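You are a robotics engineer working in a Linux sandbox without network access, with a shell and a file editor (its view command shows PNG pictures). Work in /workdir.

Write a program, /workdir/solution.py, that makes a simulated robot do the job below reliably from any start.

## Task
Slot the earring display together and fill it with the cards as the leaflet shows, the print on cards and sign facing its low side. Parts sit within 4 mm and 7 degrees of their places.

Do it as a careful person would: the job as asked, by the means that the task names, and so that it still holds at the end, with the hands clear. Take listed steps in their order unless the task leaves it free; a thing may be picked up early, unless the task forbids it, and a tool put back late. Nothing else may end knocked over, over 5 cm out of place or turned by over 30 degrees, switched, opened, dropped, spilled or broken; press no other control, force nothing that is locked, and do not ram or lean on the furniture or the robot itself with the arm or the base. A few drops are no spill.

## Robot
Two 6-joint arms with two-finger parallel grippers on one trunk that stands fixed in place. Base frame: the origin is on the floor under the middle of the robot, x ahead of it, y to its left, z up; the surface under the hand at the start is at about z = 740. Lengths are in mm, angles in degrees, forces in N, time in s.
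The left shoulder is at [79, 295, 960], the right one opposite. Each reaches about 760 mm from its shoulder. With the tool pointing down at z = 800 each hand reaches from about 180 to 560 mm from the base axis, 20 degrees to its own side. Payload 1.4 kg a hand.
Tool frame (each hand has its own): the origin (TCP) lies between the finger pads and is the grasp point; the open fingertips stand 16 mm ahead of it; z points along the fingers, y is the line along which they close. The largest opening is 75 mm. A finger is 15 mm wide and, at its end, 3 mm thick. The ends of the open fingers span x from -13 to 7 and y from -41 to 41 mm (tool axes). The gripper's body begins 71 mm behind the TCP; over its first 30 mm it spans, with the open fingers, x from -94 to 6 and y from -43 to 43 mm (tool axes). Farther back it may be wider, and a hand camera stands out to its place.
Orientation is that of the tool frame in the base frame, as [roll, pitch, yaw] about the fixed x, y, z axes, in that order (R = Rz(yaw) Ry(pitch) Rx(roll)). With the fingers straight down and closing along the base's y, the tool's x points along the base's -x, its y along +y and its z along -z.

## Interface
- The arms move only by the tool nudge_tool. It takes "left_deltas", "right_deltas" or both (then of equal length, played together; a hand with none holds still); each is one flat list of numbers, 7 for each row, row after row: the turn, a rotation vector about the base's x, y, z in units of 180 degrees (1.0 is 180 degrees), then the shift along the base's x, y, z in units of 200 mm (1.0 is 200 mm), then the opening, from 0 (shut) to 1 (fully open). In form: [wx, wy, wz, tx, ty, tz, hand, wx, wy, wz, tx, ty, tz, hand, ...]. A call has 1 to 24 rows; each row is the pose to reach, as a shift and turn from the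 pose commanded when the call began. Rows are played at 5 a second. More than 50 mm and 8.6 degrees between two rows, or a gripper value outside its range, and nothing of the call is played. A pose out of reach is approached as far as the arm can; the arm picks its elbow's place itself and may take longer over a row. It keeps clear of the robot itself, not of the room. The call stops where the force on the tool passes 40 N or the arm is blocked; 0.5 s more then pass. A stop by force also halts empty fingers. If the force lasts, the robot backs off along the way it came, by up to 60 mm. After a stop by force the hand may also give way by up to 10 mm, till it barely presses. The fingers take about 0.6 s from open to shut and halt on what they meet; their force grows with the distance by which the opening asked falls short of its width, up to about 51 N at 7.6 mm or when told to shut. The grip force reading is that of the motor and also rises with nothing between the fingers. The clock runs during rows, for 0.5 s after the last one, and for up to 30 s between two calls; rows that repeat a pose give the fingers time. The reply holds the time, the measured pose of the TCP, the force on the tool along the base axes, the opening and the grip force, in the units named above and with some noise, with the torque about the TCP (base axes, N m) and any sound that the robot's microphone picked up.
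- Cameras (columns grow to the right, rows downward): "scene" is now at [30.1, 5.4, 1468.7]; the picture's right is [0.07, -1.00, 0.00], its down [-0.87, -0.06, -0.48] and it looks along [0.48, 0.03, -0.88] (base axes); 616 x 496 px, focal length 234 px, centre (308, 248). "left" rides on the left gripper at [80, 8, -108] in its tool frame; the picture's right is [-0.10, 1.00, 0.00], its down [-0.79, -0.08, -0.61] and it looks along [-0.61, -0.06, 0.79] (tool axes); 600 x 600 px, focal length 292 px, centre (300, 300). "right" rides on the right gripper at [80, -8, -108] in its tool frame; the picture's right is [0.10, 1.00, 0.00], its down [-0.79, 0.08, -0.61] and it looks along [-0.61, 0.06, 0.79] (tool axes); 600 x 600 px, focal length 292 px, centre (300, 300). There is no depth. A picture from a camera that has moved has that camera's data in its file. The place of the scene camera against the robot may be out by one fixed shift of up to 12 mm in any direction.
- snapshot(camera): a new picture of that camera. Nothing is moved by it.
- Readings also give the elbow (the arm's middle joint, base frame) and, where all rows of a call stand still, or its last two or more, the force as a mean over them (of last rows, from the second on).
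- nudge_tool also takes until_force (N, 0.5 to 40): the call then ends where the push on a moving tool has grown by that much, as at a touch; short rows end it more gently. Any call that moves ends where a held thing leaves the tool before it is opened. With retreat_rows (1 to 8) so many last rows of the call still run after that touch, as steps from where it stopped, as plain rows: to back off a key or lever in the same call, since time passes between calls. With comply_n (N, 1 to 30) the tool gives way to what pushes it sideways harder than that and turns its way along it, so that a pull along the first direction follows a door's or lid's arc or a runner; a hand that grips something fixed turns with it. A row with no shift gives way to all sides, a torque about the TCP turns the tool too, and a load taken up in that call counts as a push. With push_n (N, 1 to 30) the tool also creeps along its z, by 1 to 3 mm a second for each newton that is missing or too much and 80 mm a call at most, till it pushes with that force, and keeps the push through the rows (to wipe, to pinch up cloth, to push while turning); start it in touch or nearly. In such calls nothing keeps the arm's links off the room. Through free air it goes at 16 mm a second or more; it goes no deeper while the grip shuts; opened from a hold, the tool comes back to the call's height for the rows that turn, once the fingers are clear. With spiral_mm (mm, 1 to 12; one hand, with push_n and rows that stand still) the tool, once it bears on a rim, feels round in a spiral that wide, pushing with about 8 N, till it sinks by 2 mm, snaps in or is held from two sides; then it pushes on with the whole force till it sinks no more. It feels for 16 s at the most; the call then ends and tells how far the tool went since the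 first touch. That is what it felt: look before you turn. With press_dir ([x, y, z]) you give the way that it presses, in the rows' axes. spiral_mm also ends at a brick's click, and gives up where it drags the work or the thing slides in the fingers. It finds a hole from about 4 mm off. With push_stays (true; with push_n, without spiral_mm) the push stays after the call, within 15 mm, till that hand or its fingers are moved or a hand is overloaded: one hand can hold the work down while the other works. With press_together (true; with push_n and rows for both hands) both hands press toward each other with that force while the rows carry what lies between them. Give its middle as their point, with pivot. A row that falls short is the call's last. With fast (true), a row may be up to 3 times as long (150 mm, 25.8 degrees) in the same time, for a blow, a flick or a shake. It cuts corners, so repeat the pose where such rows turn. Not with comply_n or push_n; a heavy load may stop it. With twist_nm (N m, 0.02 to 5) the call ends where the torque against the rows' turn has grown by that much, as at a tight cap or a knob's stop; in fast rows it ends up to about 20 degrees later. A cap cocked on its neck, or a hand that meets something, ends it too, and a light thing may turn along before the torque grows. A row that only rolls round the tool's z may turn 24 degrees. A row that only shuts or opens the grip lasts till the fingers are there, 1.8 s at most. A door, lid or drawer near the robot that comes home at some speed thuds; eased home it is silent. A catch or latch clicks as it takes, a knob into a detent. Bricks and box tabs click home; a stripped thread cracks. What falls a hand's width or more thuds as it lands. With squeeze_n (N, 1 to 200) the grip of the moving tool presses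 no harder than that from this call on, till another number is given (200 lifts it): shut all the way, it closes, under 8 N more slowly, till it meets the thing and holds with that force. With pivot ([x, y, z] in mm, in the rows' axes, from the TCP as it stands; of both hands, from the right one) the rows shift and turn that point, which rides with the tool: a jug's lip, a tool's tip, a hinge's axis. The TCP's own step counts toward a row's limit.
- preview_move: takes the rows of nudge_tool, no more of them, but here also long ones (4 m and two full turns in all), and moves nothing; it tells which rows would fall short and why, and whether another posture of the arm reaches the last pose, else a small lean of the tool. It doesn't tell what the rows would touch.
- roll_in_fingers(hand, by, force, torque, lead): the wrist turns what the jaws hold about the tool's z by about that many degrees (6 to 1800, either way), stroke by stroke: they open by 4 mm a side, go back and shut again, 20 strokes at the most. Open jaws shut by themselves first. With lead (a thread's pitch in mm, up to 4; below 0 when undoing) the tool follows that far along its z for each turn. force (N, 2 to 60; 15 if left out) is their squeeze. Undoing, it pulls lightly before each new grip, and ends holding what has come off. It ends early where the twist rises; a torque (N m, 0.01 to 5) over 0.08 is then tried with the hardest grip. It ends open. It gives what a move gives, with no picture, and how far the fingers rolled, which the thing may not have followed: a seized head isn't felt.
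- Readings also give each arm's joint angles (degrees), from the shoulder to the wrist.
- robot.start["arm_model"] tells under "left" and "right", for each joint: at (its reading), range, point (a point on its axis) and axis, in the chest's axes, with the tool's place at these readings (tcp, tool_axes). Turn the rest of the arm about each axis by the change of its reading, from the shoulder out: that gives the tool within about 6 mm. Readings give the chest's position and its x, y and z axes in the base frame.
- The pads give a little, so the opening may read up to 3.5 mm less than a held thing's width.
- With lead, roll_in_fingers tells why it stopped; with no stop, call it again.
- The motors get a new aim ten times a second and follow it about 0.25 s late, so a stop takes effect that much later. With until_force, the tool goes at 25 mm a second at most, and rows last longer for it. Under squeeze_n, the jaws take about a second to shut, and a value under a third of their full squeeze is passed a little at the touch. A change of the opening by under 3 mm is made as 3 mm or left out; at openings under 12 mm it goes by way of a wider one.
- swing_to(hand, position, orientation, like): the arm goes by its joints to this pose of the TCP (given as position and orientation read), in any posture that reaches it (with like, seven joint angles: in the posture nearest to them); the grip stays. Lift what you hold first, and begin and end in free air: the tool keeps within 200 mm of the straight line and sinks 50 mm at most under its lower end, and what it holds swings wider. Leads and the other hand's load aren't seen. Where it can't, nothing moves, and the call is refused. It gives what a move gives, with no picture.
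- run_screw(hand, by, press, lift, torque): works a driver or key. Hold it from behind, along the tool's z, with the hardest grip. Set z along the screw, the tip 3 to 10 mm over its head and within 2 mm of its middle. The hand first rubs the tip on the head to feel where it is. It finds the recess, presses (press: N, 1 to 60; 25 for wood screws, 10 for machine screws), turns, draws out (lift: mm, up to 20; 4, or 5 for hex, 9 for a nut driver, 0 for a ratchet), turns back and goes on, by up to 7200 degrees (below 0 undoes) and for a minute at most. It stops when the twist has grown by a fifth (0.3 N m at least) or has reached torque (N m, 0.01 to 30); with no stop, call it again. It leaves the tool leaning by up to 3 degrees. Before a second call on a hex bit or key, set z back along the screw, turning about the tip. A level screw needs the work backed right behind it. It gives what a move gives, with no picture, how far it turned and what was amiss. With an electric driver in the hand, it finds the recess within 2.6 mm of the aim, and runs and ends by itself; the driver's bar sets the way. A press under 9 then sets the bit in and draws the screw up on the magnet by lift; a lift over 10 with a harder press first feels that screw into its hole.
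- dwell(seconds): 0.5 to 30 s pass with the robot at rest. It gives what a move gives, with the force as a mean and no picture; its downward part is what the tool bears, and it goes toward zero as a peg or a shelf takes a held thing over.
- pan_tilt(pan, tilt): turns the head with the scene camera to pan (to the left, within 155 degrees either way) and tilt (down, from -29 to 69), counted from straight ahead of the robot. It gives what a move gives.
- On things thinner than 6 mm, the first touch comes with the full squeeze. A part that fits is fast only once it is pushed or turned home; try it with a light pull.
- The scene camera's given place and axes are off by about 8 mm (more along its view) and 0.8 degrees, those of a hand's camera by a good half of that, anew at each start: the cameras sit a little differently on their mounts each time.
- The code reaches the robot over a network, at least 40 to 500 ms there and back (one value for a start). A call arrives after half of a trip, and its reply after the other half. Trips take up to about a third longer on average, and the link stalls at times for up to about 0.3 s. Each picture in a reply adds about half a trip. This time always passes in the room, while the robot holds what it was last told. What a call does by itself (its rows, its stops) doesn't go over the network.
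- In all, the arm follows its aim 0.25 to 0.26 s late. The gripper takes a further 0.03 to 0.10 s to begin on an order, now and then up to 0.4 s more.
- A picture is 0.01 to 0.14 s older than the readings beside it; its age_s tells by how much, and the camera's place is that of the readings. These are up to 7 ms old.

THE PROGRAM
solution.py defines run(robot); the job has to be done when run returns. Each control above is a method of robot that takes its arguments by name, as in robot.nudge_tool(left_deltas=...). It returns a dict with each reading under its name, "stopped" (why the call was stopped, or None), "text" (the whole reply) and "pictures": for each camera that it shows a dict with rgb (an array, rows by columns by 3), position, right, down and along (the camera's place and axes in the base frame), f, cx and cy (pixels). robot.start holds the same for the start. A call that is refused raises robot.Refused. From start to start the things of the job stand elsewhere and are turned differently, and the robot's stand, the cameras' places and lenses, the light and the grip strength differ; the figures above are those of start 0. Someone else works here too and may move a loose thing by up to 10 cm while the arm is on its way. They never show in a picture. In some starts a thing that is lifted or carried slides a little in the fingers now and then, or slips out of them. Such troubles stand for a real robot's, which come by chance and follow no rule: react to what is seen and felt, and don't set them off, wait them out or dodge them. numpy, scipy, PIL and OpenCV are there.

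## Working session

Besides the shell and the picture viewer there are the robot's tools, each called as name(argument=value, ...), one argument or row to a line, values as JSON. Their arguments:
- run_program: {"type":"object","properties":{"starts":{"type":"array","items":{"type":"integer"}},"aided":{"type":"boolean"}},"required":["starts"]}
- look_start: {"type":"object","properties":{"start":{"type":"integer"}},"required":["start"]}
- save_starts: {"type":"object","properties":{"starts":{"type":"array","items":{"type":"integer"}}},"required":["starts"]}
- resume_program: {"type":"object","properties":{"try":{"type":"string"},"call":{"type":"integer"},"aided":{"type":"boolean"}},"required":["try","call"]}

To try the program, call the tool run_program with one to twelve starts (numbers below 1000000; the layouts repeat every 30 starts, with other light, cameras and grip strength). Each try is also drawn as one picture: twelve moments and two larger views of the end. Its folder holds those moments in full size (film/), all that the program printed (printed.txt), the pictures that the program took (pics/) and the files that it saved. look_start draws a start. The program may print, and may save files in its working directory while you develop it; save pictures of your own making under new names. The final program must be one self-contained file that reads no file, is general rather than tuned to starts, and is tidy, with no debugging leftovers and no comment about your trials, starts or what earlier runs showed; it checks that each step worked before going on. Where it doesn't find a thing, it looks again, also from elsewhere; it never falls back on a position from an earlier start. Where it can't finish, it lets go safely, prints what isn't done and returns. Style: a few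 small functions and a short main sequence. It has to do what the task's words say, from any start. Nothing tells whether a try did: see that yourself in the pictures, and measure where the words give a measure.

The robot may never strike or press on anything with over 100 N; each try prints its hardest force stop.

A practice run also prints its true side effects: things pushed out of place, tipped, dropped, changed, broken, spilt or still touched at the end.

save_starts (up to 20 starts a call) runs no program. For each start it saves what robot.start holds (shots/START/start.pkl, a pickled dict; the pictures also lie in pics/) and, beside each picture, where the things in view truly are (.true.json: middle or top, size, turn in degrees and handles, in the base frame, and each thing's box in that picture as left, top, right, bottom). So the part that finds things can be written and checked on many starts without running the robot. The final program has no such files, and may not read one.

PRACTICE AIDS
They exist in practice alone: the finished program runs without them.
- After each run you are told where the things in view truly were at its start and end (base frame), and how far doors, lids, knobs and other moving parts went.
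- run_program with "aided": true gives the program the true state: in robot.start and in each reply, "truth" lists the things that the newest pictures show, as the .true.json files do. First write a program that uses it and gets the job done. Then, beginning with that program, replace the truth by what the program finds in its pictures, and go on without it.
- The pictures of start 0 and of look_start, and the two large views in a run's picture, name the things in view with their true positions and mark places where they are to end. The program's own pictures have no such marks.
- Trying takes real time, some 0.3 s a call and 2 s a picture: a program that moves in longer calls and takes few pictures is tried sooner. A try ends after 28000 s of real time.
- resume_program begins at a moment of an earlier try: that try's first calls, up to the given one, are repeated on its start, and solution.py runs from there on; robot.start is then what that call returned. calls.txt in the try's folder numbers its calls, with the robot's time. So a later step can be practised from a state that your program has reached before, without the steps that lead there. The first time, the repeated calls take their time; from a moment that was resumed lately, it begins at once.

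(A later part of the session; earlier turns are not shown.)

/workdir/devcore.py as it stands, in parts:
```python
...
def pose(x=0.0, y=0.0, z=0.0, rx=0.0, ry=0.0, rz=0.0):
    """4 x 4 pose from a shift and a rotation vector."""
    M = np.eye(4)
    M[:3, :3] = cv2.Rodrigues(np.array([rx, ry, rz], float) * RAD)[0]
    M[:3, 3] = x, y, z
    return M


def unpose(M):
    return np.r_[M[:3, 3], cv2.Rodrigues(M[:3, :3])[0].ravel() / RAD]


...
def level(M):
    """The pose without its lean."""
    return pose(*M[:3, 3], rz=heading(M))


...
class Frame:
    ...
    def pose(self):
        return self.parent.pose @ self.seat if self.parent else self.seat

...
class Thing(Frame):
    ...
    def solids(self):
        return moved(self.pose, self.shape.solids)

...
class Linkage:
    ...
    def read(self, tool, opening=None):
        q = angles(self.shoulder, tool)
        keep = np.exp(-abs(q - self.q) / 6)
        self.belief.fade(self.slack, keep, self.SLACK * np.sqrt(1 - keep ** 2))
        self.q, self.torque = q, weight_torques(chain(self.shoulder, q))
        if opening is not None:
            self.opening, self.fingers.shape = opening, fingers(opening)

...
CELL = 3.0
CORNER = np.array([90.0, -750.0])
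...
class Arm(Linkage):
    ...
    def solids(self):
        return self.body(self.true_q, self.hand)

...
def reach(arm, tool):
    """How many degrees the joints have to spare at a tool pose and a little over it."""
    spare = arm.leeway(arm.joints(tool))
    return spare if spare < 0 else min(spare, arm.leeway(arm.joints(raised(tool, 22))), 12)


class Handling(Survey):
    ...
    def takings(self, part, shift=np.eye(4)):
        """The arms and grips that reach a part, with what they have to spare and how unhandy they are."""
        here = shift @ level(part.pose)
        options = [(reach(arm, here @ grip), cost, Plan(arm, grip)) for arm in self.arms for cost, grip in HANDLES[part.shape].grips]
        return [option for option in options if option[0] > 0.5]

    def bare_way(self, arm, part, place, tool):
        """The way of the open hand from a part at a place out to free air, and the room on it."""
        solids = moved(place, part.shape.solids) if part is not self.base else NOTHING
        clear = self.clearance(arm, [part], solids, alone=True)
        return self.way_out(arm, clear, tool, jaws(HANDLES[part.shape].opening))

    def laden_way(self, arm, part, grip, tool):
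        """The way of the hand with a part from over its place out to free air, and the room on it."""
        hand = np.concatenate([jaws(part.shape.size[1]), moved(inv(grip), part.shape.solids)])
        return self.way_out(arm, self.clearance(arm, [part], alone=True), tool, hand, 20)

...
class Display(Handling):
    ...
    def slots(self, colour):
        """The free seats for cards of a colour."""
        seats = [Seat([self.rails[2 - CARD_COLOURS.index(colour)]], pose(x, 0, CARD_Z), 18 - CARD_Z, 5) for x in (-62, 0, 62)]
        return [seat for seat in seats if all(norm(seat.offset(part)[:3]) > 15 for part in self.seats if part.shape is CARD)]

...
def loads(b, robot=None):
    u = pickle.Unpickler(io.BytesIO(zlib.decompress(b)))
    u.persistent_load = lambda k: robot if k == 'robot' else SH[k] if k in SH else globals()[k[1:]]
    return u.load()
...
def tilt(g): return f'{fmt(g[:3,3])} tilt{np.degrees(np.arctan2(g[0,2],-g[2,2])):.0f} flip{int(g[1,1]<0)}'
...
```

View /workdir/v/a.png

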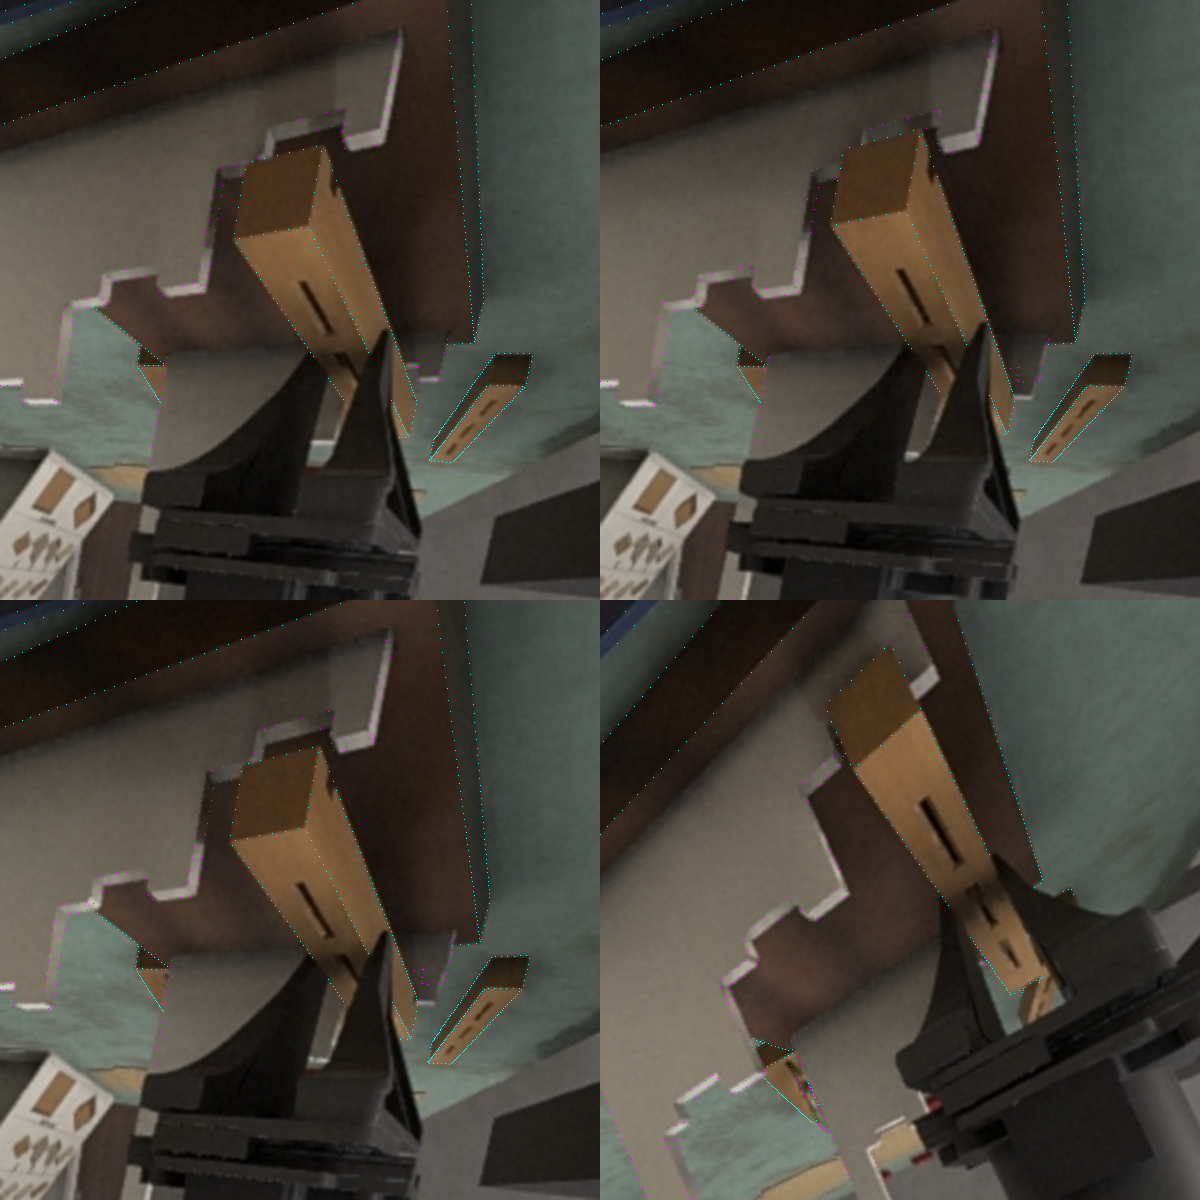

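```bash
cd /workdir && for s in 0 28 3; do echo == $s; sed -n '/STEP 2/,$p' runs/022_start$s/log.txt | grep -v " look \| go \| plan " | sed 's/^ *//; s/ call.*//; s/insert //; s/ t[0-9]* / /' | cut -c1-100 | head -64; done
```

```text
== 0
STEP 2 side 1
115 hover right n1 [-1.2 -0.4 0.3 -0.2 0.2 0.2]
117 close_on side True w5.4 off[-0.5 0.0 -0.1 0.0 -0.2 0.0]
126 hover right n1 [0.7 -0.0 1.9 0.0 -0.1 -0.0]
130 hover right n2 [-0.1 0.0 0.3 -0.1 -0.0 0.0]
side off[-0.1 -0.0 9.5 -0.0 -0.0 -0.0] F[-0.3 -1.1 3.0]
side off[-0.6 -0.1 7.6 -0.1 0.1 -0.0] F[0.0 -2.0 3.2]
pressed h-0.3 off[-0.8 -0.2 -0.5 -0.3 -0.1 -0.1]
holds side off[-0.1 0.0 -0.1 -0.2 -0.2 -0.2]
STEP 3 side 2
148 hover right n1 [-0.2 -0.8 -0.8 0.1 0.1 -0.1]
150 close_on side True w5.4 off[-0.7 0.0 -1.1 0.0 0.1 0.0]
158 hover right n1 [-0.4 -0.5 0.2 -0.1 0.1 0.0]
161 hover right n1 [-0.3 -0.3 -0.8 -0.2 0.0 0.1]
side off[-0.3 -0.3 8.6 -0.2 0.0 0.1] F[-1.1 1.0 2.4]
side off[-1.1 -0.5 7.4 -0.2 0.2 0.1] F[-0.1 -0.1 3.5]
pressed h0.3 off[-1.4 -0.2 -0.1 -0.3 0.3 -0.3]
holds side off[-0.5 0.3 0.3 -0.2 0.4 -0.3]
STEP 4 rail 1
178 hover left n1 [0.3 0.2 -0.5 0.1 0.2 0.1]
180 close_on rail True w17.3 off[-0.4 0.0 0.9 0.0 -0.2 0.0]
191 hover left n1 [1.1 0.8 0.8 0.2 -0.3 0.1]
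197 hover left n4 [-0.4 -0.1 1.1 -0.0 0.0 -0.1]
rail off[-0.3 0.0 7.4 0.1 0.0 -0.2] F[-0.2 -0.9 3.9]
rail off[0.9 -0.8 5.3 0.2 -0.0 -0.3] F[0.3 -0.4 4.5]
pressed h0.4 off[0.5 -0.3 -0.0 0.2 -0.3 -0.1]
holds rail off[-0.2 -0.3 0.0 0.2 -0.1 -0.1]
holds side off[-0.0 -0.2 -0.2 -0.2 -0.1 -0.1]
holds side off[0.2 -0.5 -0.3 -1.9 -0.1 -0.1]
holds rail off[-0.2 -0.3 0.0 0.2 -0.1 -0.1]
STEP 5 rail 2
216 hover left n2 [0.1 -0.4 -0.5 -0.1 -0.1 0.1]
218 close_on rail True w17.3 off[1.1 0.0 -0.4 -0.0 -0.3 0.0]
226 hover left n1 [-0.1 1.0 2.0 0.5 -0.2 0.1]
230 hover left n2 [0.3 0.0 0.4 0.0 -0.0 -0.1]
rail off[0.2 -1.0 6.9 0.0 -0.0 0.0] F[0.3 -1.8 2.1]
rail off[0.1 -1.7 4.9 -0.1 -0.1 0.2] F[0.4 -1.6 4.2]
pressed h0.0 off[0.0 -0.4 -0.2 -0.0 -0.1 -0.0]
holds rail off[-0.0 -0.3 -0.2 0.1 0.0 0.0]
holds side off[0.2 -0.2 -0.4 1.1 -0.3 -0.1]
holds side off[0.8 -0.8 -0.2 -0.8 -0.2 -0.3]
251 hover right n1 [-0.7 -0.4 0.6 -0.1 0.1 0.1]
253 close_on rail True w17.3 off[-0.6 0.0 0.1 -0.0 -0.1 -0.0]
pressed h3.2 off[-1.7 -0.2 2.2 -0.2 0.6 -0.2]
pressed h1.3 off[-1.6 -0.1 1.0 -0.1 0.1 -0.3]
holds rail off[-0.1 -0.0 0.2 0.6 -0.1 -0.3]
holds rail off[-0.2 -0.1 0.7 0.6 -0.3 0.1]
STEP 6 rail 3
275 hover left n1 [1.3 0.2 0.2 -0.0 0.0 0.2]
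277 close_on rail True w17.6 off[1.1 0.0 -0.1 0.0 -0.1 0.0]
289 hover left n2 [-0.1 0.4 1.1 -0.0 -0.0 0.0]
296 hover left n5 [0.8 2.2 5.3 0.6 -0.2 0.1]
rail off[0.2 -0.6 4.2 -0.0 -0.2 -0.1] F[-2.7 2.7 0.6]
rail off[0.9 -0.3 3.0 -0.0 -0.3 -0.1] F[0.1 -0.5 4.4]
pressed h5.3 off[2.0 0.0 4.4 -0.0 0.5 -0.1]
pressed h4.9 off[2.2 -0.1 4.4 -0.5 0.3 -0.0]
rail off[0.8 0.4 4.5 -0.3 0.3 0.1] F[-4.4 4.8 -2.5]
310 hover left n2 [-1.6 0.7 1.1 -0.1 0.2 -0.1]
316 hover left n4 [-0.1 0.3 2.3 0.1 -0.0 0.0]
rail off[0.5 0.1 9.7 0.5 0.1 -0.0] F[2.8 -3.0 2.4]
rail off[-0.2 -0.7 5.0 0.3 0.6 -0.1] F[0.5 0.4 5.1]
pressed h3.4 off[0.9 -0.2 3.4 0.4 -0.0 0.1]
pressed h0.5 off[0.3 -0.3 0.2 0.0 0.2 0.0]
holds rail off[0.2 -0.1 0.2 -0.5 0.1 0.1]
== 28
STEP 2 side 1
81 hover right n1 [-0.1 0.2 0.4 0.0 0.2 -0.0]
83 close_on side True w5.4 off[1.1 0.0 -0.2 0.0 -0.2 0.0]
93 hover right n1 [-0.4 1.4 2.2 0.3 -0.1 0.1]
100 hover right n5 [-0.5 0.6 0.3 0.1 0.1 -0.1]
side off[1.7 3.1 14.0 0.6 -0.4 -0.1] F[0.5 -0.6 -0.4]
side off[0.8 2.3 13.5 0.6 -0.1 0.0] F[0.1 -1.2 2.9]
side off[0.9 0.5 15.3 0.4 0.1 -0.2] F[-1.3 -2.4 -0.8]
106 hover right n2 [-0.4 -1.4 -1.0 -0.2 -0.0 0.1]
113 hover right n5 [-0.8 -1.3 -3.1 -0.3 0.1 0.0]
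side off[0.3 -0.3 10.8 -0.1 -0.1 0.0] F[-0.1 -1.6 0.8]
side off[-0.1 -0.6 7.4 -0.2 0.0 -0.0] F[0.8 1.0 1.7]
pressed h-0.8 off[-0.6 -0.0 -0.9 -0.2 -0.1 -0.2]
holds side off[-0.2 0.1 -0.2 -0.1 -0.1 -0.2]
STEP 3 side 2
131 hover right n1 [0.5 -0.6 -0.4 -0.2 0.0 0.1]
133 close_on side True w5.4 off[0.3 0.0 0.3 0.0 0.1 0.0]
141 hover right n1 [-0.2 0.8 0.3 0.0 0.1 -0.0]
145 hover right n2 [0.2 0.1 -0.6 0.1 0.0 0.2]
side off[0.2 0.1 9.9 -0.0 0.1 -0.1] F[-1.3 -2.2 2.7]
side off[-0.6 -0.5 8.2 -0.2 0.3 -0.1] F[-0.1 -1.1 2.9]
pressed h0.8 off[-0.5 0.1 0.3 0.0 0.4 -0.2]
holds side off[-0.2 -0.1 0.8 -0.2 0.5 -0.2]
STEP 4 rail 1
163 hover left n1 [0.2 0.8 -0.0 0.3 -0.0 -0.0]
165 close_on rail True w17.3 off[-0.3 0.0 -0.4 0.0 0.0 0.0]
176 hover left n1 [0.3 1.1 0.2 0.1 -0.1 -0.1]
179 hover left n1 [0.5 0.5 0.6 -0.0 -0.2 0.0]
rail off[-0.3 -0.3 4.9 0.1 -0.1 0.0] F[0.5 -0.2 2.2]
rail off[0.0 -1.2 0.6 -0.0 -0.1 -0.2] F[0.1 0.8 2.1]
pressed h-0.4 off[-0.2 -0.0 -0.5 0.2 -0.1 0.1]
holds rail off[0.0 -0.0 0.1 0.4 -0.0 0.1]
holds side off[-0.1 0.2 -0.1 0.5 -0.1 -0.3]
holds side off[-0.1 -0.2 0.4 -1.8 -0.5 -0.1]
holds rail off[0.0 -0.0 0.1 0.4 -0.0 0.1]
STEP 5 rail 2
202 hover right n3 [-0.3 0.3 -2.1 0.1 0.2 0.0]
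205 close_on rail True w17.4 off[1.8 0.0 2.6 0.0 0.0 0.0]
214 hover right n1 [-1.0 1.3 0.0 0.2 0.0 -0.1]
218 hover right n2 [0.6 -0.2 -0.6 -0.1 -0.1 -0.0]
rail off[-1.2 -0.1 6.2 0.0 0.1 0.1] F[2.1 3.2 4.9]
rail off[-0.4 -0.4 2.9 -0.2 0.2 0.1] F[-0.1 -0.6 2.4]
pressed h3.6 off[1.5 -0.1 1.8 -0.1 1.0 -0.1]
pressed h3.2 off[0.9 -0.1 1.9 -0.0 0.8 -0.1]
rail off[-0.2 0.2 2.5 0.2 0.7 -0.1] F[3.3 2.7 1.3]
232 hover right n2 [2.2 0.4 2.9 0.2 -0.3 0.2]
239 hover right n5 [-0.3 -1.1 -0.5 -0.1 0.0 0.2]
rail off[-0.3 -0.1 7.6 -0.1 0.0 -0.3] F[-1.6 -2.8 2.8]
rail off[-0.9 -0.9 5.5 -0.2 0.1 -0.1] F[0.0 -0.7 2.4]
rail off[-0.7 -0.8 6.4 -0.1 0.0 -0.1] F[-1.2 -2.4 0.1]
244 hover right n1 [-0.8 0.0 1.3 0.2 0.2 0.0]
250 hover right n4 [0.3 -0.1 1.2 -0.1 -0.1 -0.1]
rail off[-0.8 2.1 7.5 0.2 0.1 -0.1] F[2.1 2.2 3.0]
rail off[-0.4 2.0 6.4 0.1 0.1 -0.2] F[-1.0 -2.3 3.1]
rail off[0.3 2.1 7.1 0.2 -0.0 -0.2] F[-1.2 -1.6 -1.1]
256 hover right n2 [2.8 -0.4 -2.8 -0.3 -0.9 -0.2]
263 hover right n5 [-3.1 1.7 4.9 0.4 1.2 0.3]
rail off[-1.4 -0.5 6.6 -0.0 0.4 -0.2] F[-0.9 -1.0 0.9]
rail off[-1.9 0.0 6.1 -0.0 0.7 -0.2] F[1.7 2.7 3.5]
rail off[-1.8 0.5 6.6 0.1 0.6 -0.2] F[3.2 2.7 0.6]
272 hover right n1 [0.6 0.7 0.0 -0.1 0.0 -0.2]
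277 hover right n3 [0.6 -0.3 -1.0 -0.1 0.0 0.1]
rail off[0.5 0.5 7.7 0.1 0.1 -0.2] F[-0.4 1.0 1.2]
rail off[0.3 0.2 2.9 0.1 0.1 -0.1] F[0.7 0.2 3.2]
== 3
STEP 2 side 1
91 hover right n2 [0.1 0.8 -0.4 -0.0 -0.1 -0.0]
93 close_on side True w5.4 off[-1.0 0.0 -0.9 0.0 0.2 0.0]
104 hover right n1 [0.6 0.7 1.5 -0.0 -0.0 -0.0]
110 hover right n4 [0.2 0.3 0.4 0.1 -0.1 -0.0]
side off[-0.3 0.3 10.0 0.1 -0.1 -0.0] F[0.0 0.4 1.8]
side off[-0.6 -0.4 6.1 0.1 0.1 0.1] F[1.9 1.8 2.1]
pressed h0.3 off[-1.1 -0.1 0.2 -0.0 0.0 -0.1]
holds side off[-0.4 0.3 -0.1 0.1 0.1 -0.2]
STEP 3 side 2
128 hover right n1 [0.8 -0.3 0.6 -0.2 -0.0 0.0]
130 close_on side True w5.4 off[0.2 0.0 -0.2 0.0 0.2 0.0]
138 hover right n1 [-0.8 -0.2 -1.6 -0.2 0.3 0.1]
141 hover right n1 [0.1 0.5 0.8 0.0 -0.1 -0.0]
side off[-0.0 -0.2 8.4 -0.1 0.1 -0.0] F[-1.3 -1.4 1.1]
side off[-0.9 -0.7 6.3 -0.3 0.5 -0.1] F[0.5 -0.6 1.9]
pressed h1.2 off[-1.6 -0.3 0.5 -0.1 0.6 0.0]
holds side off[-0.3 -0.4 0.4 -0.2 0.3 -0.1]
STEP 4 rail 1
160 hover left n1 [0.3 -0.7 1.1 -0.2 0.0 0.0]
162 close_on rail True w17.4 off[-1.3 -0.0 0.4 0.0 0.2 0.0]
170 hover left n1 [-0.4 0.2 0.9 -0.1 0.1 -0.1]
177 hover left n5 [-0.4 0.3 1.2 0.1 -0.3 0.0]
rail off[-1.1 0.9 3.7 0.1 0.4 -0.1] F[-1.4 0.9 2.4]
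rail off[-0.8 0.5 -0.7 0.0 0.3 -0.2] F[0.8 -1.9 3.7]
pressed h0.3 off[-1.2 0.1 0.1 0.2 0.1 -0.1]
holds rail off[-0.2 0.4 0.2 0.6 0.1 -0.1]
holds side off[-0.4 0.0 -0.4 1.7 -0.1 -0.1]
holds side off[-0.3 -0.4 0.0 0.1 -0.1 -0.0]
holds rail off[-0.2 0.4 0.2 0.6 0.1 -0.1]
STEP 5 rail 2
195 hover left n1 [-0.5 -0.4 -0.3 0.1 -0.2 -0.1]
197 close_on rail True w17.1 off[0.1 -0.0 -1.4 -0.0 -0.0 -0.0]
204 hover left n1 [-0.1 -0.5 -1.5 -0.2 0.2 -0.2]
211 hover left n5 [1.8 0.6 2.1 0.2 -0.5 -0.0]
rail off[0.6 1.4 7.2 0.4 -0.4 0.0] F[-3.6 1.2 1.0]
rail off[0.8 1.1 4.9 0.3 -0.3 0.0] F[0.0 1.9 2.2]
pressed h3.8 off[1.4 -0.3 3.0 0.4 -0.5 -0.1]
pressed h4.2 off[1.4 -0.2 2.3 0.6 -1.1 -0.1]
rail off[0.4 1.5 2.6 0.6 -1.1 -0.0] F[0.5 -0.6 0.2]
225 hover left n2 [-1.6 1.0 -0.2 0.4 0.1 0.0]
229 hover left n2 [0.4 0.3 1.7 0.2 -0.3 0.1]
rail off[0.9 0.0 5.8 0.1 -0.0 -0.3] F[2.1 -1.8 3.7]
rail off[0.9 -0.5 5.4 0.0 0.1 -0.2] F[1.0 0.3 2.9]
pressed h2.9 off[-0.8 -0.4 1.9 0.2 0.6 -0.0]
pressed h0.4 off[-0.4 -0.2 0.1 -0.0 0.2 0.0]
holds rail off[0.5 0.3 0.2 1.2 -0.0 0.0]
holds side off[0.1 0.4 0.4 2.1 -0.4 -0.0]
holds side off[-0.1 -0.1 -0.3 1.0 -0.2 -0.1]
holds rail off[-0.0 0.1 0.2 0.7 0.0 -0.0]
holds rail off[0.5 0.3 0.2 1.2 -0.0 0.0]
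STEP 6 rail 3
251 hover left n1 [-0.4 0.1 0.6 0.3 -0.1 -0.3]
253 close_on rail True w17.4 off[-0.1 0.0 0.8 0.0 0.1 0.0]
261 hover left n1 [0.8 -0.2 -0.2 -0.0 0.1 0.1]
266 hover left n3 [-0.7 0.1 0.6 -0.2 0.1 0.0]
rail off[-1.0 0.8 6.4 0.2 -0.1 0.0] F[-0.7 0.1 2.8]
rail off[-1.2 0.6 4.9 0.3 -0.1 -0.0] F[-0.9 1.1 2.9]
pressed h5.9 off[-1.2 -0.0 4.9 0.4 -0.6 -0.1]
pressed h3.7 off[-1.8 -0.1 3.6 0.7 0.0 -0.2]
rail off[-1.8 1.7 3.8 0.7 -0.1 -0.0] F[2.4 -2.4 0.9]
281 hover left n3 [-0.1 -2.9 0.8 -0.7 0.1 -0.1]
288 hover left n5 [1.6 3.7 1.3 0.4 -0.8 0.4]
rail off[2.9 3.3 12.9 0.8 -0.9 0.1] F[-0.6 1.1 4.7]
```

```bash
cd /workdir && sed -n '/STEP 1/,$p' runs/022_start8/log.txt | cut -c1-420 | head -14; tail -5 runs/022_start8/calls.txt | cut -c1-200; ls runs/022_start8/film; python3 - <<'E'
from devcore import *
d,k,n=loads(open('runs/022_start8/ckfail.z','rb').read())
print(d.right.pose[:3,3], d.right.opening, unpose(d.right.held.pose))
E
cat runs/022_start19/log.txt | cut -c1-150 | head -24
```

```text
STEP 1 the base call 31 t 91.8 real 64 cpu 12
 31 t92 choose_path [363.4 -22.2 -90.6] n13 rails1 cpu28
 31 t92 plan rail right [0.0 0.0 20.0] tilt0 flip0 lean0
 34 t132 go right n1 q[43, 27, 118, 36, 0, -67]
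 35 t132 look right base73 holder81 rail90 rail0
 35 t132 locate rail True [361.3 -35.9 110.0]
 35 t132 close_on rail False w31.8
 35 t132 plan rail right [0.0 0.0 20.0] tilt0 flip0 lean0
 37 t141 go right n2 q[47, 40, 95, 46, 1, -63]
 38 t141 look right base75 holder85 rail85 rail86
 40 t142 look right base75 holder84 rail85 rail87
 41 t144 hover right n1 [0.5 -1.0 0.8 -0.1 0.1 0.4]
 43 t147 close_on rail True w17.4 off[-0.2 0.0 0.4 0.0 -0.2 0.0]
   STOPPED 44 stopped in row 9 (right hand): the held thing left the tool; the commanded pose is now the measured one t: 149.1
40 142.3 s snapshot
41 144.4 s nudge_tool
42 145.4 s nudge_tool
43 146.8 s nudge_tool
44 149.1 s nudge_tool
00_0s.png
01_12s.png
02_16s.png
03_37s.png
04_43s.png
05_62s.png
06_71s.png
07_87s.png
08_92s.png
09_132s.png
10_141s.png
11_149s.png
[359.83 -37.22 792.1 ] 0.0 [359.79 -37.53 772.53   0.28   0.4  109.76]
STEP 0 finding the parts call 0 t 0 real 0 cpu 0
 1 t3 go left n1 q[55, -8, 98, 72, 0, 0]
 3 t11 go right n1 q[-55, -8, 98, 72, 0, 0]
 5 t12 locate base True [537.6 -124.2 -146.7]
 5 t12 locate holder of the sides True [486.8 -371.4 -0.6]
 5 t12 locate card holder True [555.0 179.1 -105.3]
 5 t12 locate rail True [352.5 -149.7 95.9]
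 5 t12 locate rail True [408.8 226.3 90.0]
 5 t12 locate rail True [323.6 172.0 97.1]
 7 t29 go left n1 q[-29, 47, 59, 69, 29, -73]
 8 t29 look left holder74 base90 rail87
 9 t35 go left n1 q[-45, 51, 53, 45, 7, 13]
 10 t35 look left base91 stand78 rail77 side68 side53 sign66
 11 t41 go left n1 q[-6, 28, 97, 24, -14, 63]
 12 t41 look left base74 holder77 stand0 rail61 rail79 sign0
 14 t48 go left n2 q[-42, 40, 85, 18, -2, 36]
 15 t48 look left base89 stand71 rail78 side64 side61 sign72
 17 t59 go left n1 q[55, -8, 98, 72, 0, 0]
 18 t64 go right n1 q[-21, 0, 140, -2, 6, -26]
 19 t64 look right base64 stand83 side60 side56 sign73
 20 t70 go right n2 q[7, 24, 103, 26, 18, 4]
 21 t70 look right base91 holder82 stand65 sign58
 22 t74 go right n1 q[7, 8, 112, 38, -18, 7]
 23 t74 look right base93 stand69 rail86 side60 side62 sign55
```

View /workdir/runs/022_start8/film.png

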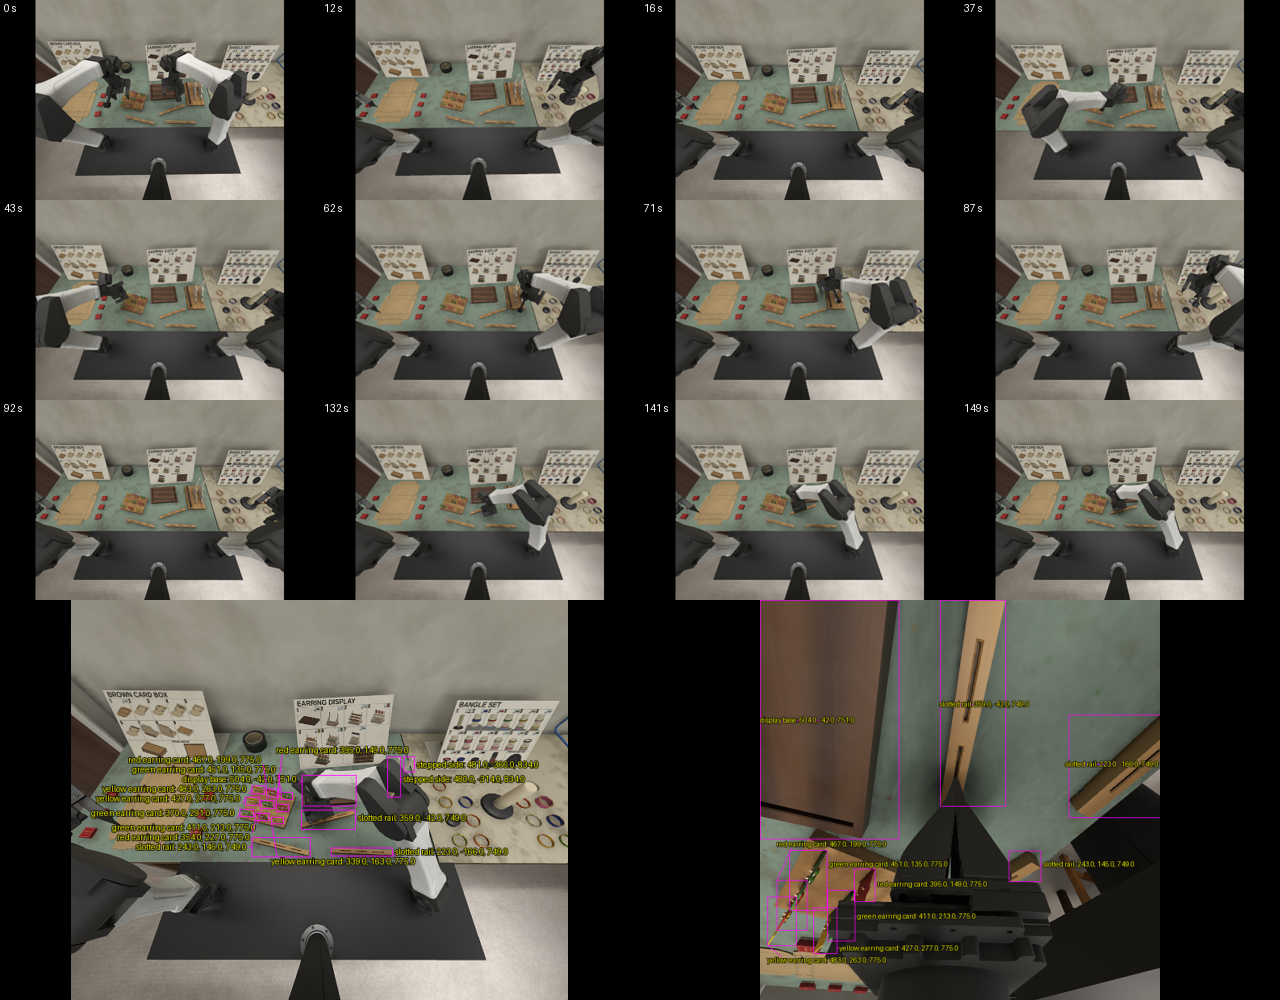

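```bash
cd /workdir && cat > dm.py <<'E'
# dm.py RUN_start : draw the free map of a failed run
from devcore import *
def dmap(d,extra=()):
    im=np.zeros(d.free.shape+(3,),np.uint8);im[d.free]=(90,140,90);im[...,2]=np.maximum(im[...,2],np.clip(d.heights-740,0,255).astype(np.uint8))
    for S,c in [(d.solids(),(255,255,255))]+[(e,(0,255,255)) for e in extra]:
        for s in S: cv2.polylines(im,[cv2.convexHull(((s[:,:2]-CORNER)/CELL)[:,::-1].round().astype(np.int32))],True,c)
    return cv2.resize(im[:230][::-1,::-1],None,fx=1.6,fy=1.6)
if __name__=='__main__':
    cv2.imwrite('v/a.png',np.vstack([dmap(loads(open(f'runs/{a}/ckfail.z','rb').read())[0]) for a in sys.argv[1:]]))
E
python3 dm.py 022_start19 022_start0; python3 - <<'E'
from devcore import *
d,k,n=loads(open('runs/022_start0/ckfail.z','rb').read())
for c in d.cards:
  if c.colour!='red': continue
  print(c.pose[:3,3])
  for s,cost,p in d.takings(c):
    print(' ',p.arm.name,tilt(p.grip),round(s,1),round(d.bare_way(p.arm,c,level(c.pose),level(c.pose)@p.grip)[1],1),round(d.laden_way(p.arm,c,p.grip,level(c.pose)@p.grip)[1],1),[round(reach(p.arm,x.pose@p.grip)) for x in d.slots('red')])
E
```

```text
[543.22 163.15 745.93]
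  left [0.0 0.0 59.0] tilt0 flip0 12 6.2 12.9 [-17, -35, -59]
  left [0.0 0.0 59.0] tilt-0 flip1 12 6.2 13.7 [-12, -11, -27]
  left [0.0 0.0 59.0] tilt-10 flip0 12 6.2 11.1 [-27, -50, -78]
  left [0.0 0.0 59.0] tilt-10 flip1 12 6.2 13.7 [-11, -26, -47]
  left [0.0 0.0 59.0] tilt10 flip0 12 6.2 13.7 [-10, -21, -40]
  left [0.0 0.0 59.0] tilt10 flip1 12 6.2 13.6 [-1, -9, -12]
  left [0.0 0.0 59.0] tilt-20 flip0 9.6 6.2 8.3 [-38, -66, -98]
  left [0.0 0.0 59.0] tilt-20 flip1 12 6.3 12.7 [-22, -42, -68]
  left [0.0 0.0 59.0] tilt20 flip0 12 6.2 13.7 [-11, -12, -22]
  left [0.0 0.0 59.0] tilt20 flip1 12 6.2 12.2 [4, 4, -3]
  left [0.0 0.0 59.0] tilt-30 flip0 5.0 0.7 5.2 [-50, -82, -118]
  left [0.0 0.0 59.0] tilt-30 flip1 12 5.2 5.9 [-35, -61, -91]
  left [0.0 0.0 59.0] tilt30 flip0 12 6.2 13.1 [-3, -10, -12]
  left [0.0 0.0 59.0] tilt30 flip1 10.8 6.2 9.8 [6, 10, 8]
[471.86 113.44 746.43]
  left [0.0 0.0 59.0] tilt0 flip0 12 6.1 8.4 [-17, -35, -59]
  left [0.0 0.0 59.0] tilt-0 flip1 12 6.2 14.2 [-12, -11, -27]
  left [0.0 0.0 59.0] tilt-10 flip0 12 -99.0 -99.0 [-27, -50, -78]
  left [0.0 0.0 59.0] tilt-10 flip1 12 6.2 14.2 [-11, -26, -47]
  left [0.0 0.0 59.0] tilt10 flip0 12 6.2 14.2 [-10, -21, -40]
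  left [0.0 0.0 59.0] tilt10 flip1 12 6.2 14.2 [-1, -9, -12]
  left [0.0 0.0 59.0] tilt-20 flip0 12 -99.0 -99.0 [-38, -66, -98]
  left [0.0 0.0 59.0] tilt-20 flip1 12 6.2 13.3 [-22, -42, -68]
  left [0.0 0.0 59.0] tilt20 flip0 12 6.2 14.2 [-11, -12, -22]
  left [0.0 0.0 59.0] tilt20 flip1 12 6.2 14.2 [4, 4, -3]
  left [0.0 0.0 59.0] tilt-30 flip0 12 -99.0 -99.0 [-50, -82, -118]
  left [0.0 0.0 59.0] tilt-30 flip1 8.1 -99.0 8.2 [-35, -61, -91]
  left [0.0 0.0 59.0] tilt30 flip0 12 6.2 14.2 [-3, -10, -12]
  left [0.0 0.0 59.0] tilt30 flip1 12 6.2 14.2 [6, 10, 8]
  right [0.0 0.0 59.0] tilt-30 flip1 9.0 -99.0 7.4 [12, 12, 12]
[432.09 192.03 746.41]
  left [0.0 0.0 59.0] tilt0 flip0 12 6.2 14.1 [-17, -35, -59]
  left [0.0 0.0 59.0] tilt-0 flip1 12 6.2 14.1 [-12, -11, -27]
  left [0.0 0.0 59.0] tilt-10 flip0 12 6.2 14.1 [-27, -50, -78]
  left [0.0 0.0 59.0] tilt-10 flip1 12 6.2 14.1 [-11, -26, -47]
  left [0.0 0.0 59.0] tilt10 flip0 12 6.2 14.1 [-10, -21, -40]
  left [0.0 0.0 59.0] tilt10 flip1 12 6.2 14.1 [-1, -9, -12]
  left [0.0 0.0 59.0] tilt-20 flip0 12 6.2 14.1 [-38, -66, -98]
  left [0.0 0.0 59.0] tilt-20 flip1 12 6.2 14.1 [-22, -42, -68]
  left [0.0 0.0 59.0] tilt20 flip0 12 6.2 14.1 [-11, -12, -22]
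  left [0.0 0.0 59.0] tilt20 flip1 12 6.2 14.1 [4, 4, -3]
  left [0.0 0.0 59.0] tilt-30 flip0 12 5.8 14.1 [-50, -82, -118]
  left [0.0 0.0 59.0] tilt-30 flip1 12 6.2 14.1 [-35, -61, -91]
  left [0.0 0.0 59.0] tilt30 flip0 12 6.2 14.1 [-3, -10, -12]
  left [0.0 0.0 59.0] tilt30 flip1 12 5.1 14.1 [6, 10, 8]
```

View /workdir/v/a.png

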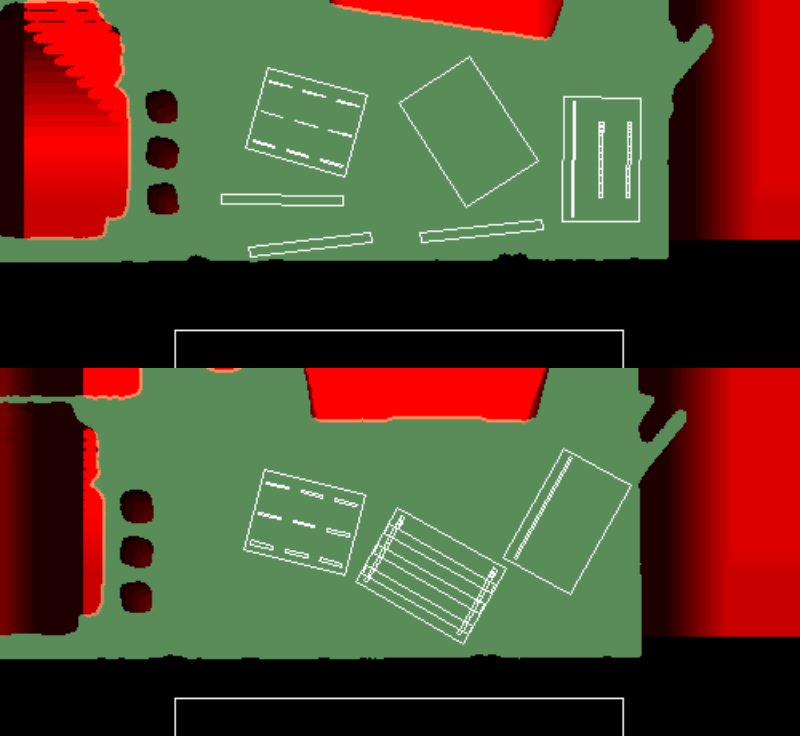

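```bash
cd /workdir && sed -n '/STEP 6/,/STEP 7/p' runs/022_start0/log.txt | grep " go \| plan \|hover" | cut -c1-150|head -9; sed -n '/STEP 2/,/STEP 3/p' runs/022_start28/log.txt | grep " go \| plan \|hover" | cut -c1-150;  sed -n '/STEP 5/,$p' runs/022_start28/log.txt | grep " go \| plan " | cut -c1-150; sed -n '/STEP 7/,$p' runs/022_start0/log.txt | grep -v " look " | cut -c1-150 | head -16; for s in 0 3 13 28; do grep -h "locate\|False" runs/022_start$s/log.txt | tail -n +7 | cut -c1-90; done
```

```text
 268 t597 plan rail left [-30.0 0.0 20.0] tilt-15 flip0 lean0
 271 t611 go left n3 q[15, 38, 106, 52, -3, -15]
 275 t616 hover left n1 [1.3 0.2 0.2 -0.0 0.0 0.2]
 280 t632 go right n2 q[-55, -8, 98, 72, 0, 0]
 282 t642 go left n3 q[-41, 56, 46, 76, -16, -102]
 285 t653 go right n1 q[-12, 7, 114, 72, 68, -78]
 289 t659 hover left n2 [-0.1 0.4 1.1 -0.0 -0.0 0.0]
 296 t672 hover left n5 [0.8 2.2 5.3 0.6 -0.2 0.1]
 310 t691 hover left n2 [-1.6 0.7 1.1 -0.1 0.2 -0.1]
 74 t200 plan side right [22.0 0.0 88.0] tilt39 flip0 lean0
 77 t210 go right n1 q[13, 21, 106, 15, -6, 9]
 81 t217 hover right n1 [-0.1 0.2 0.4 0.0 0.2 -0.0]
 86 t231 go left n1 q[55, -8, 98, 72, 0, 0]
 88 t240 go right n2 q[54, 52, 55, 48, -31, 49]
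 90 t249 go left n1 q[12, 27, 97, 42, -47, 47]
 93 t253 hover right n1 [-0.4 1.4 2.2 0.3 -0.1 0.1]
 100 t266 hover right n5 [-0.5 0.6 0.3 0.1 0.1 -0.1]
 106 t276 hover right n2 [-0.4 -1.4 -1.0 -0.2 -0.0 0.1]
 113 t289 hover right n5 [-0.8 -1.3 -3.1 -0.3 0.1 0.0]
 190 t438 plan rail right [0.0 0.0 20.0] tilt0 flip0 lean0
 194 t454 go left n2 q[55, -8, 98, 72, 0, 0]
 196 t462 go right n1 q[58, 46, 85, 50, 1, -31]
 208 t486 go right n2 q[46, 56, 44, 80, 1, -42]
 211 t500 go left n3 q[-42, -23, 142, 23, -16, 26]
 269 t596 go left n3 q[-61, -40, 154, 7, 12, -1]
 338 t708 go left n4 q[-34, -33, 133, 29, -8, 12]
 359 t736 plan side None
 359 t736 plan side None
 359 t736 plan side None
STEP 7 drawing the cards near call 331 t 720.1 real 789 cpu 64
 331 t720 plan green card left [0.0 0.0 59.0] tilt-0 flip1 lean0
 334 t732 go left n2 q[-11, 50, 69, 63, 0, -87]
 338 t737 hover left n1 [-1.0 0.0 0.4 -0.1 0.3 0.2]
 340 t740 close_on green card True w0.8 off[0.3 -0.0 2.0 -0.0 -0.2 -0.0]
 341 t741 pull left [1.8 -8.4 1.2 1.5 0.1 -0.1] F[3.5 -0.6 1.2]
 342 t743 pull left [1.2 -3.0 0.7 1.0 0.4 -0.2] F[4.8 -2.1 0.3]
 343 t744 pull left [-0.4 5.5 0.6 -1.1 0.2 -0.2] F[2.5 -1.4 -0.4]
 344 t745 pull left [-0.1 5.3 0.8 -1.1 0.1 -0.0] F[-2.0 0.8 0.1]
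 345 t746 pull left [0.2 4.3 -0.2 -0.9 0.1 -0.0] F[-2.1 0.3 -0.8]
STEP 8 red card 1 call 349 t 751.5 real 820 cpu 65
 349 t752 plan red card None
Traceback (most recent call last):
  File "solution.py", line 1615, in run
    steps[k][1](*steps[k][2]); k += 1
    ~~~~~~~~~~~^^^^^^^^^^^^^^
```

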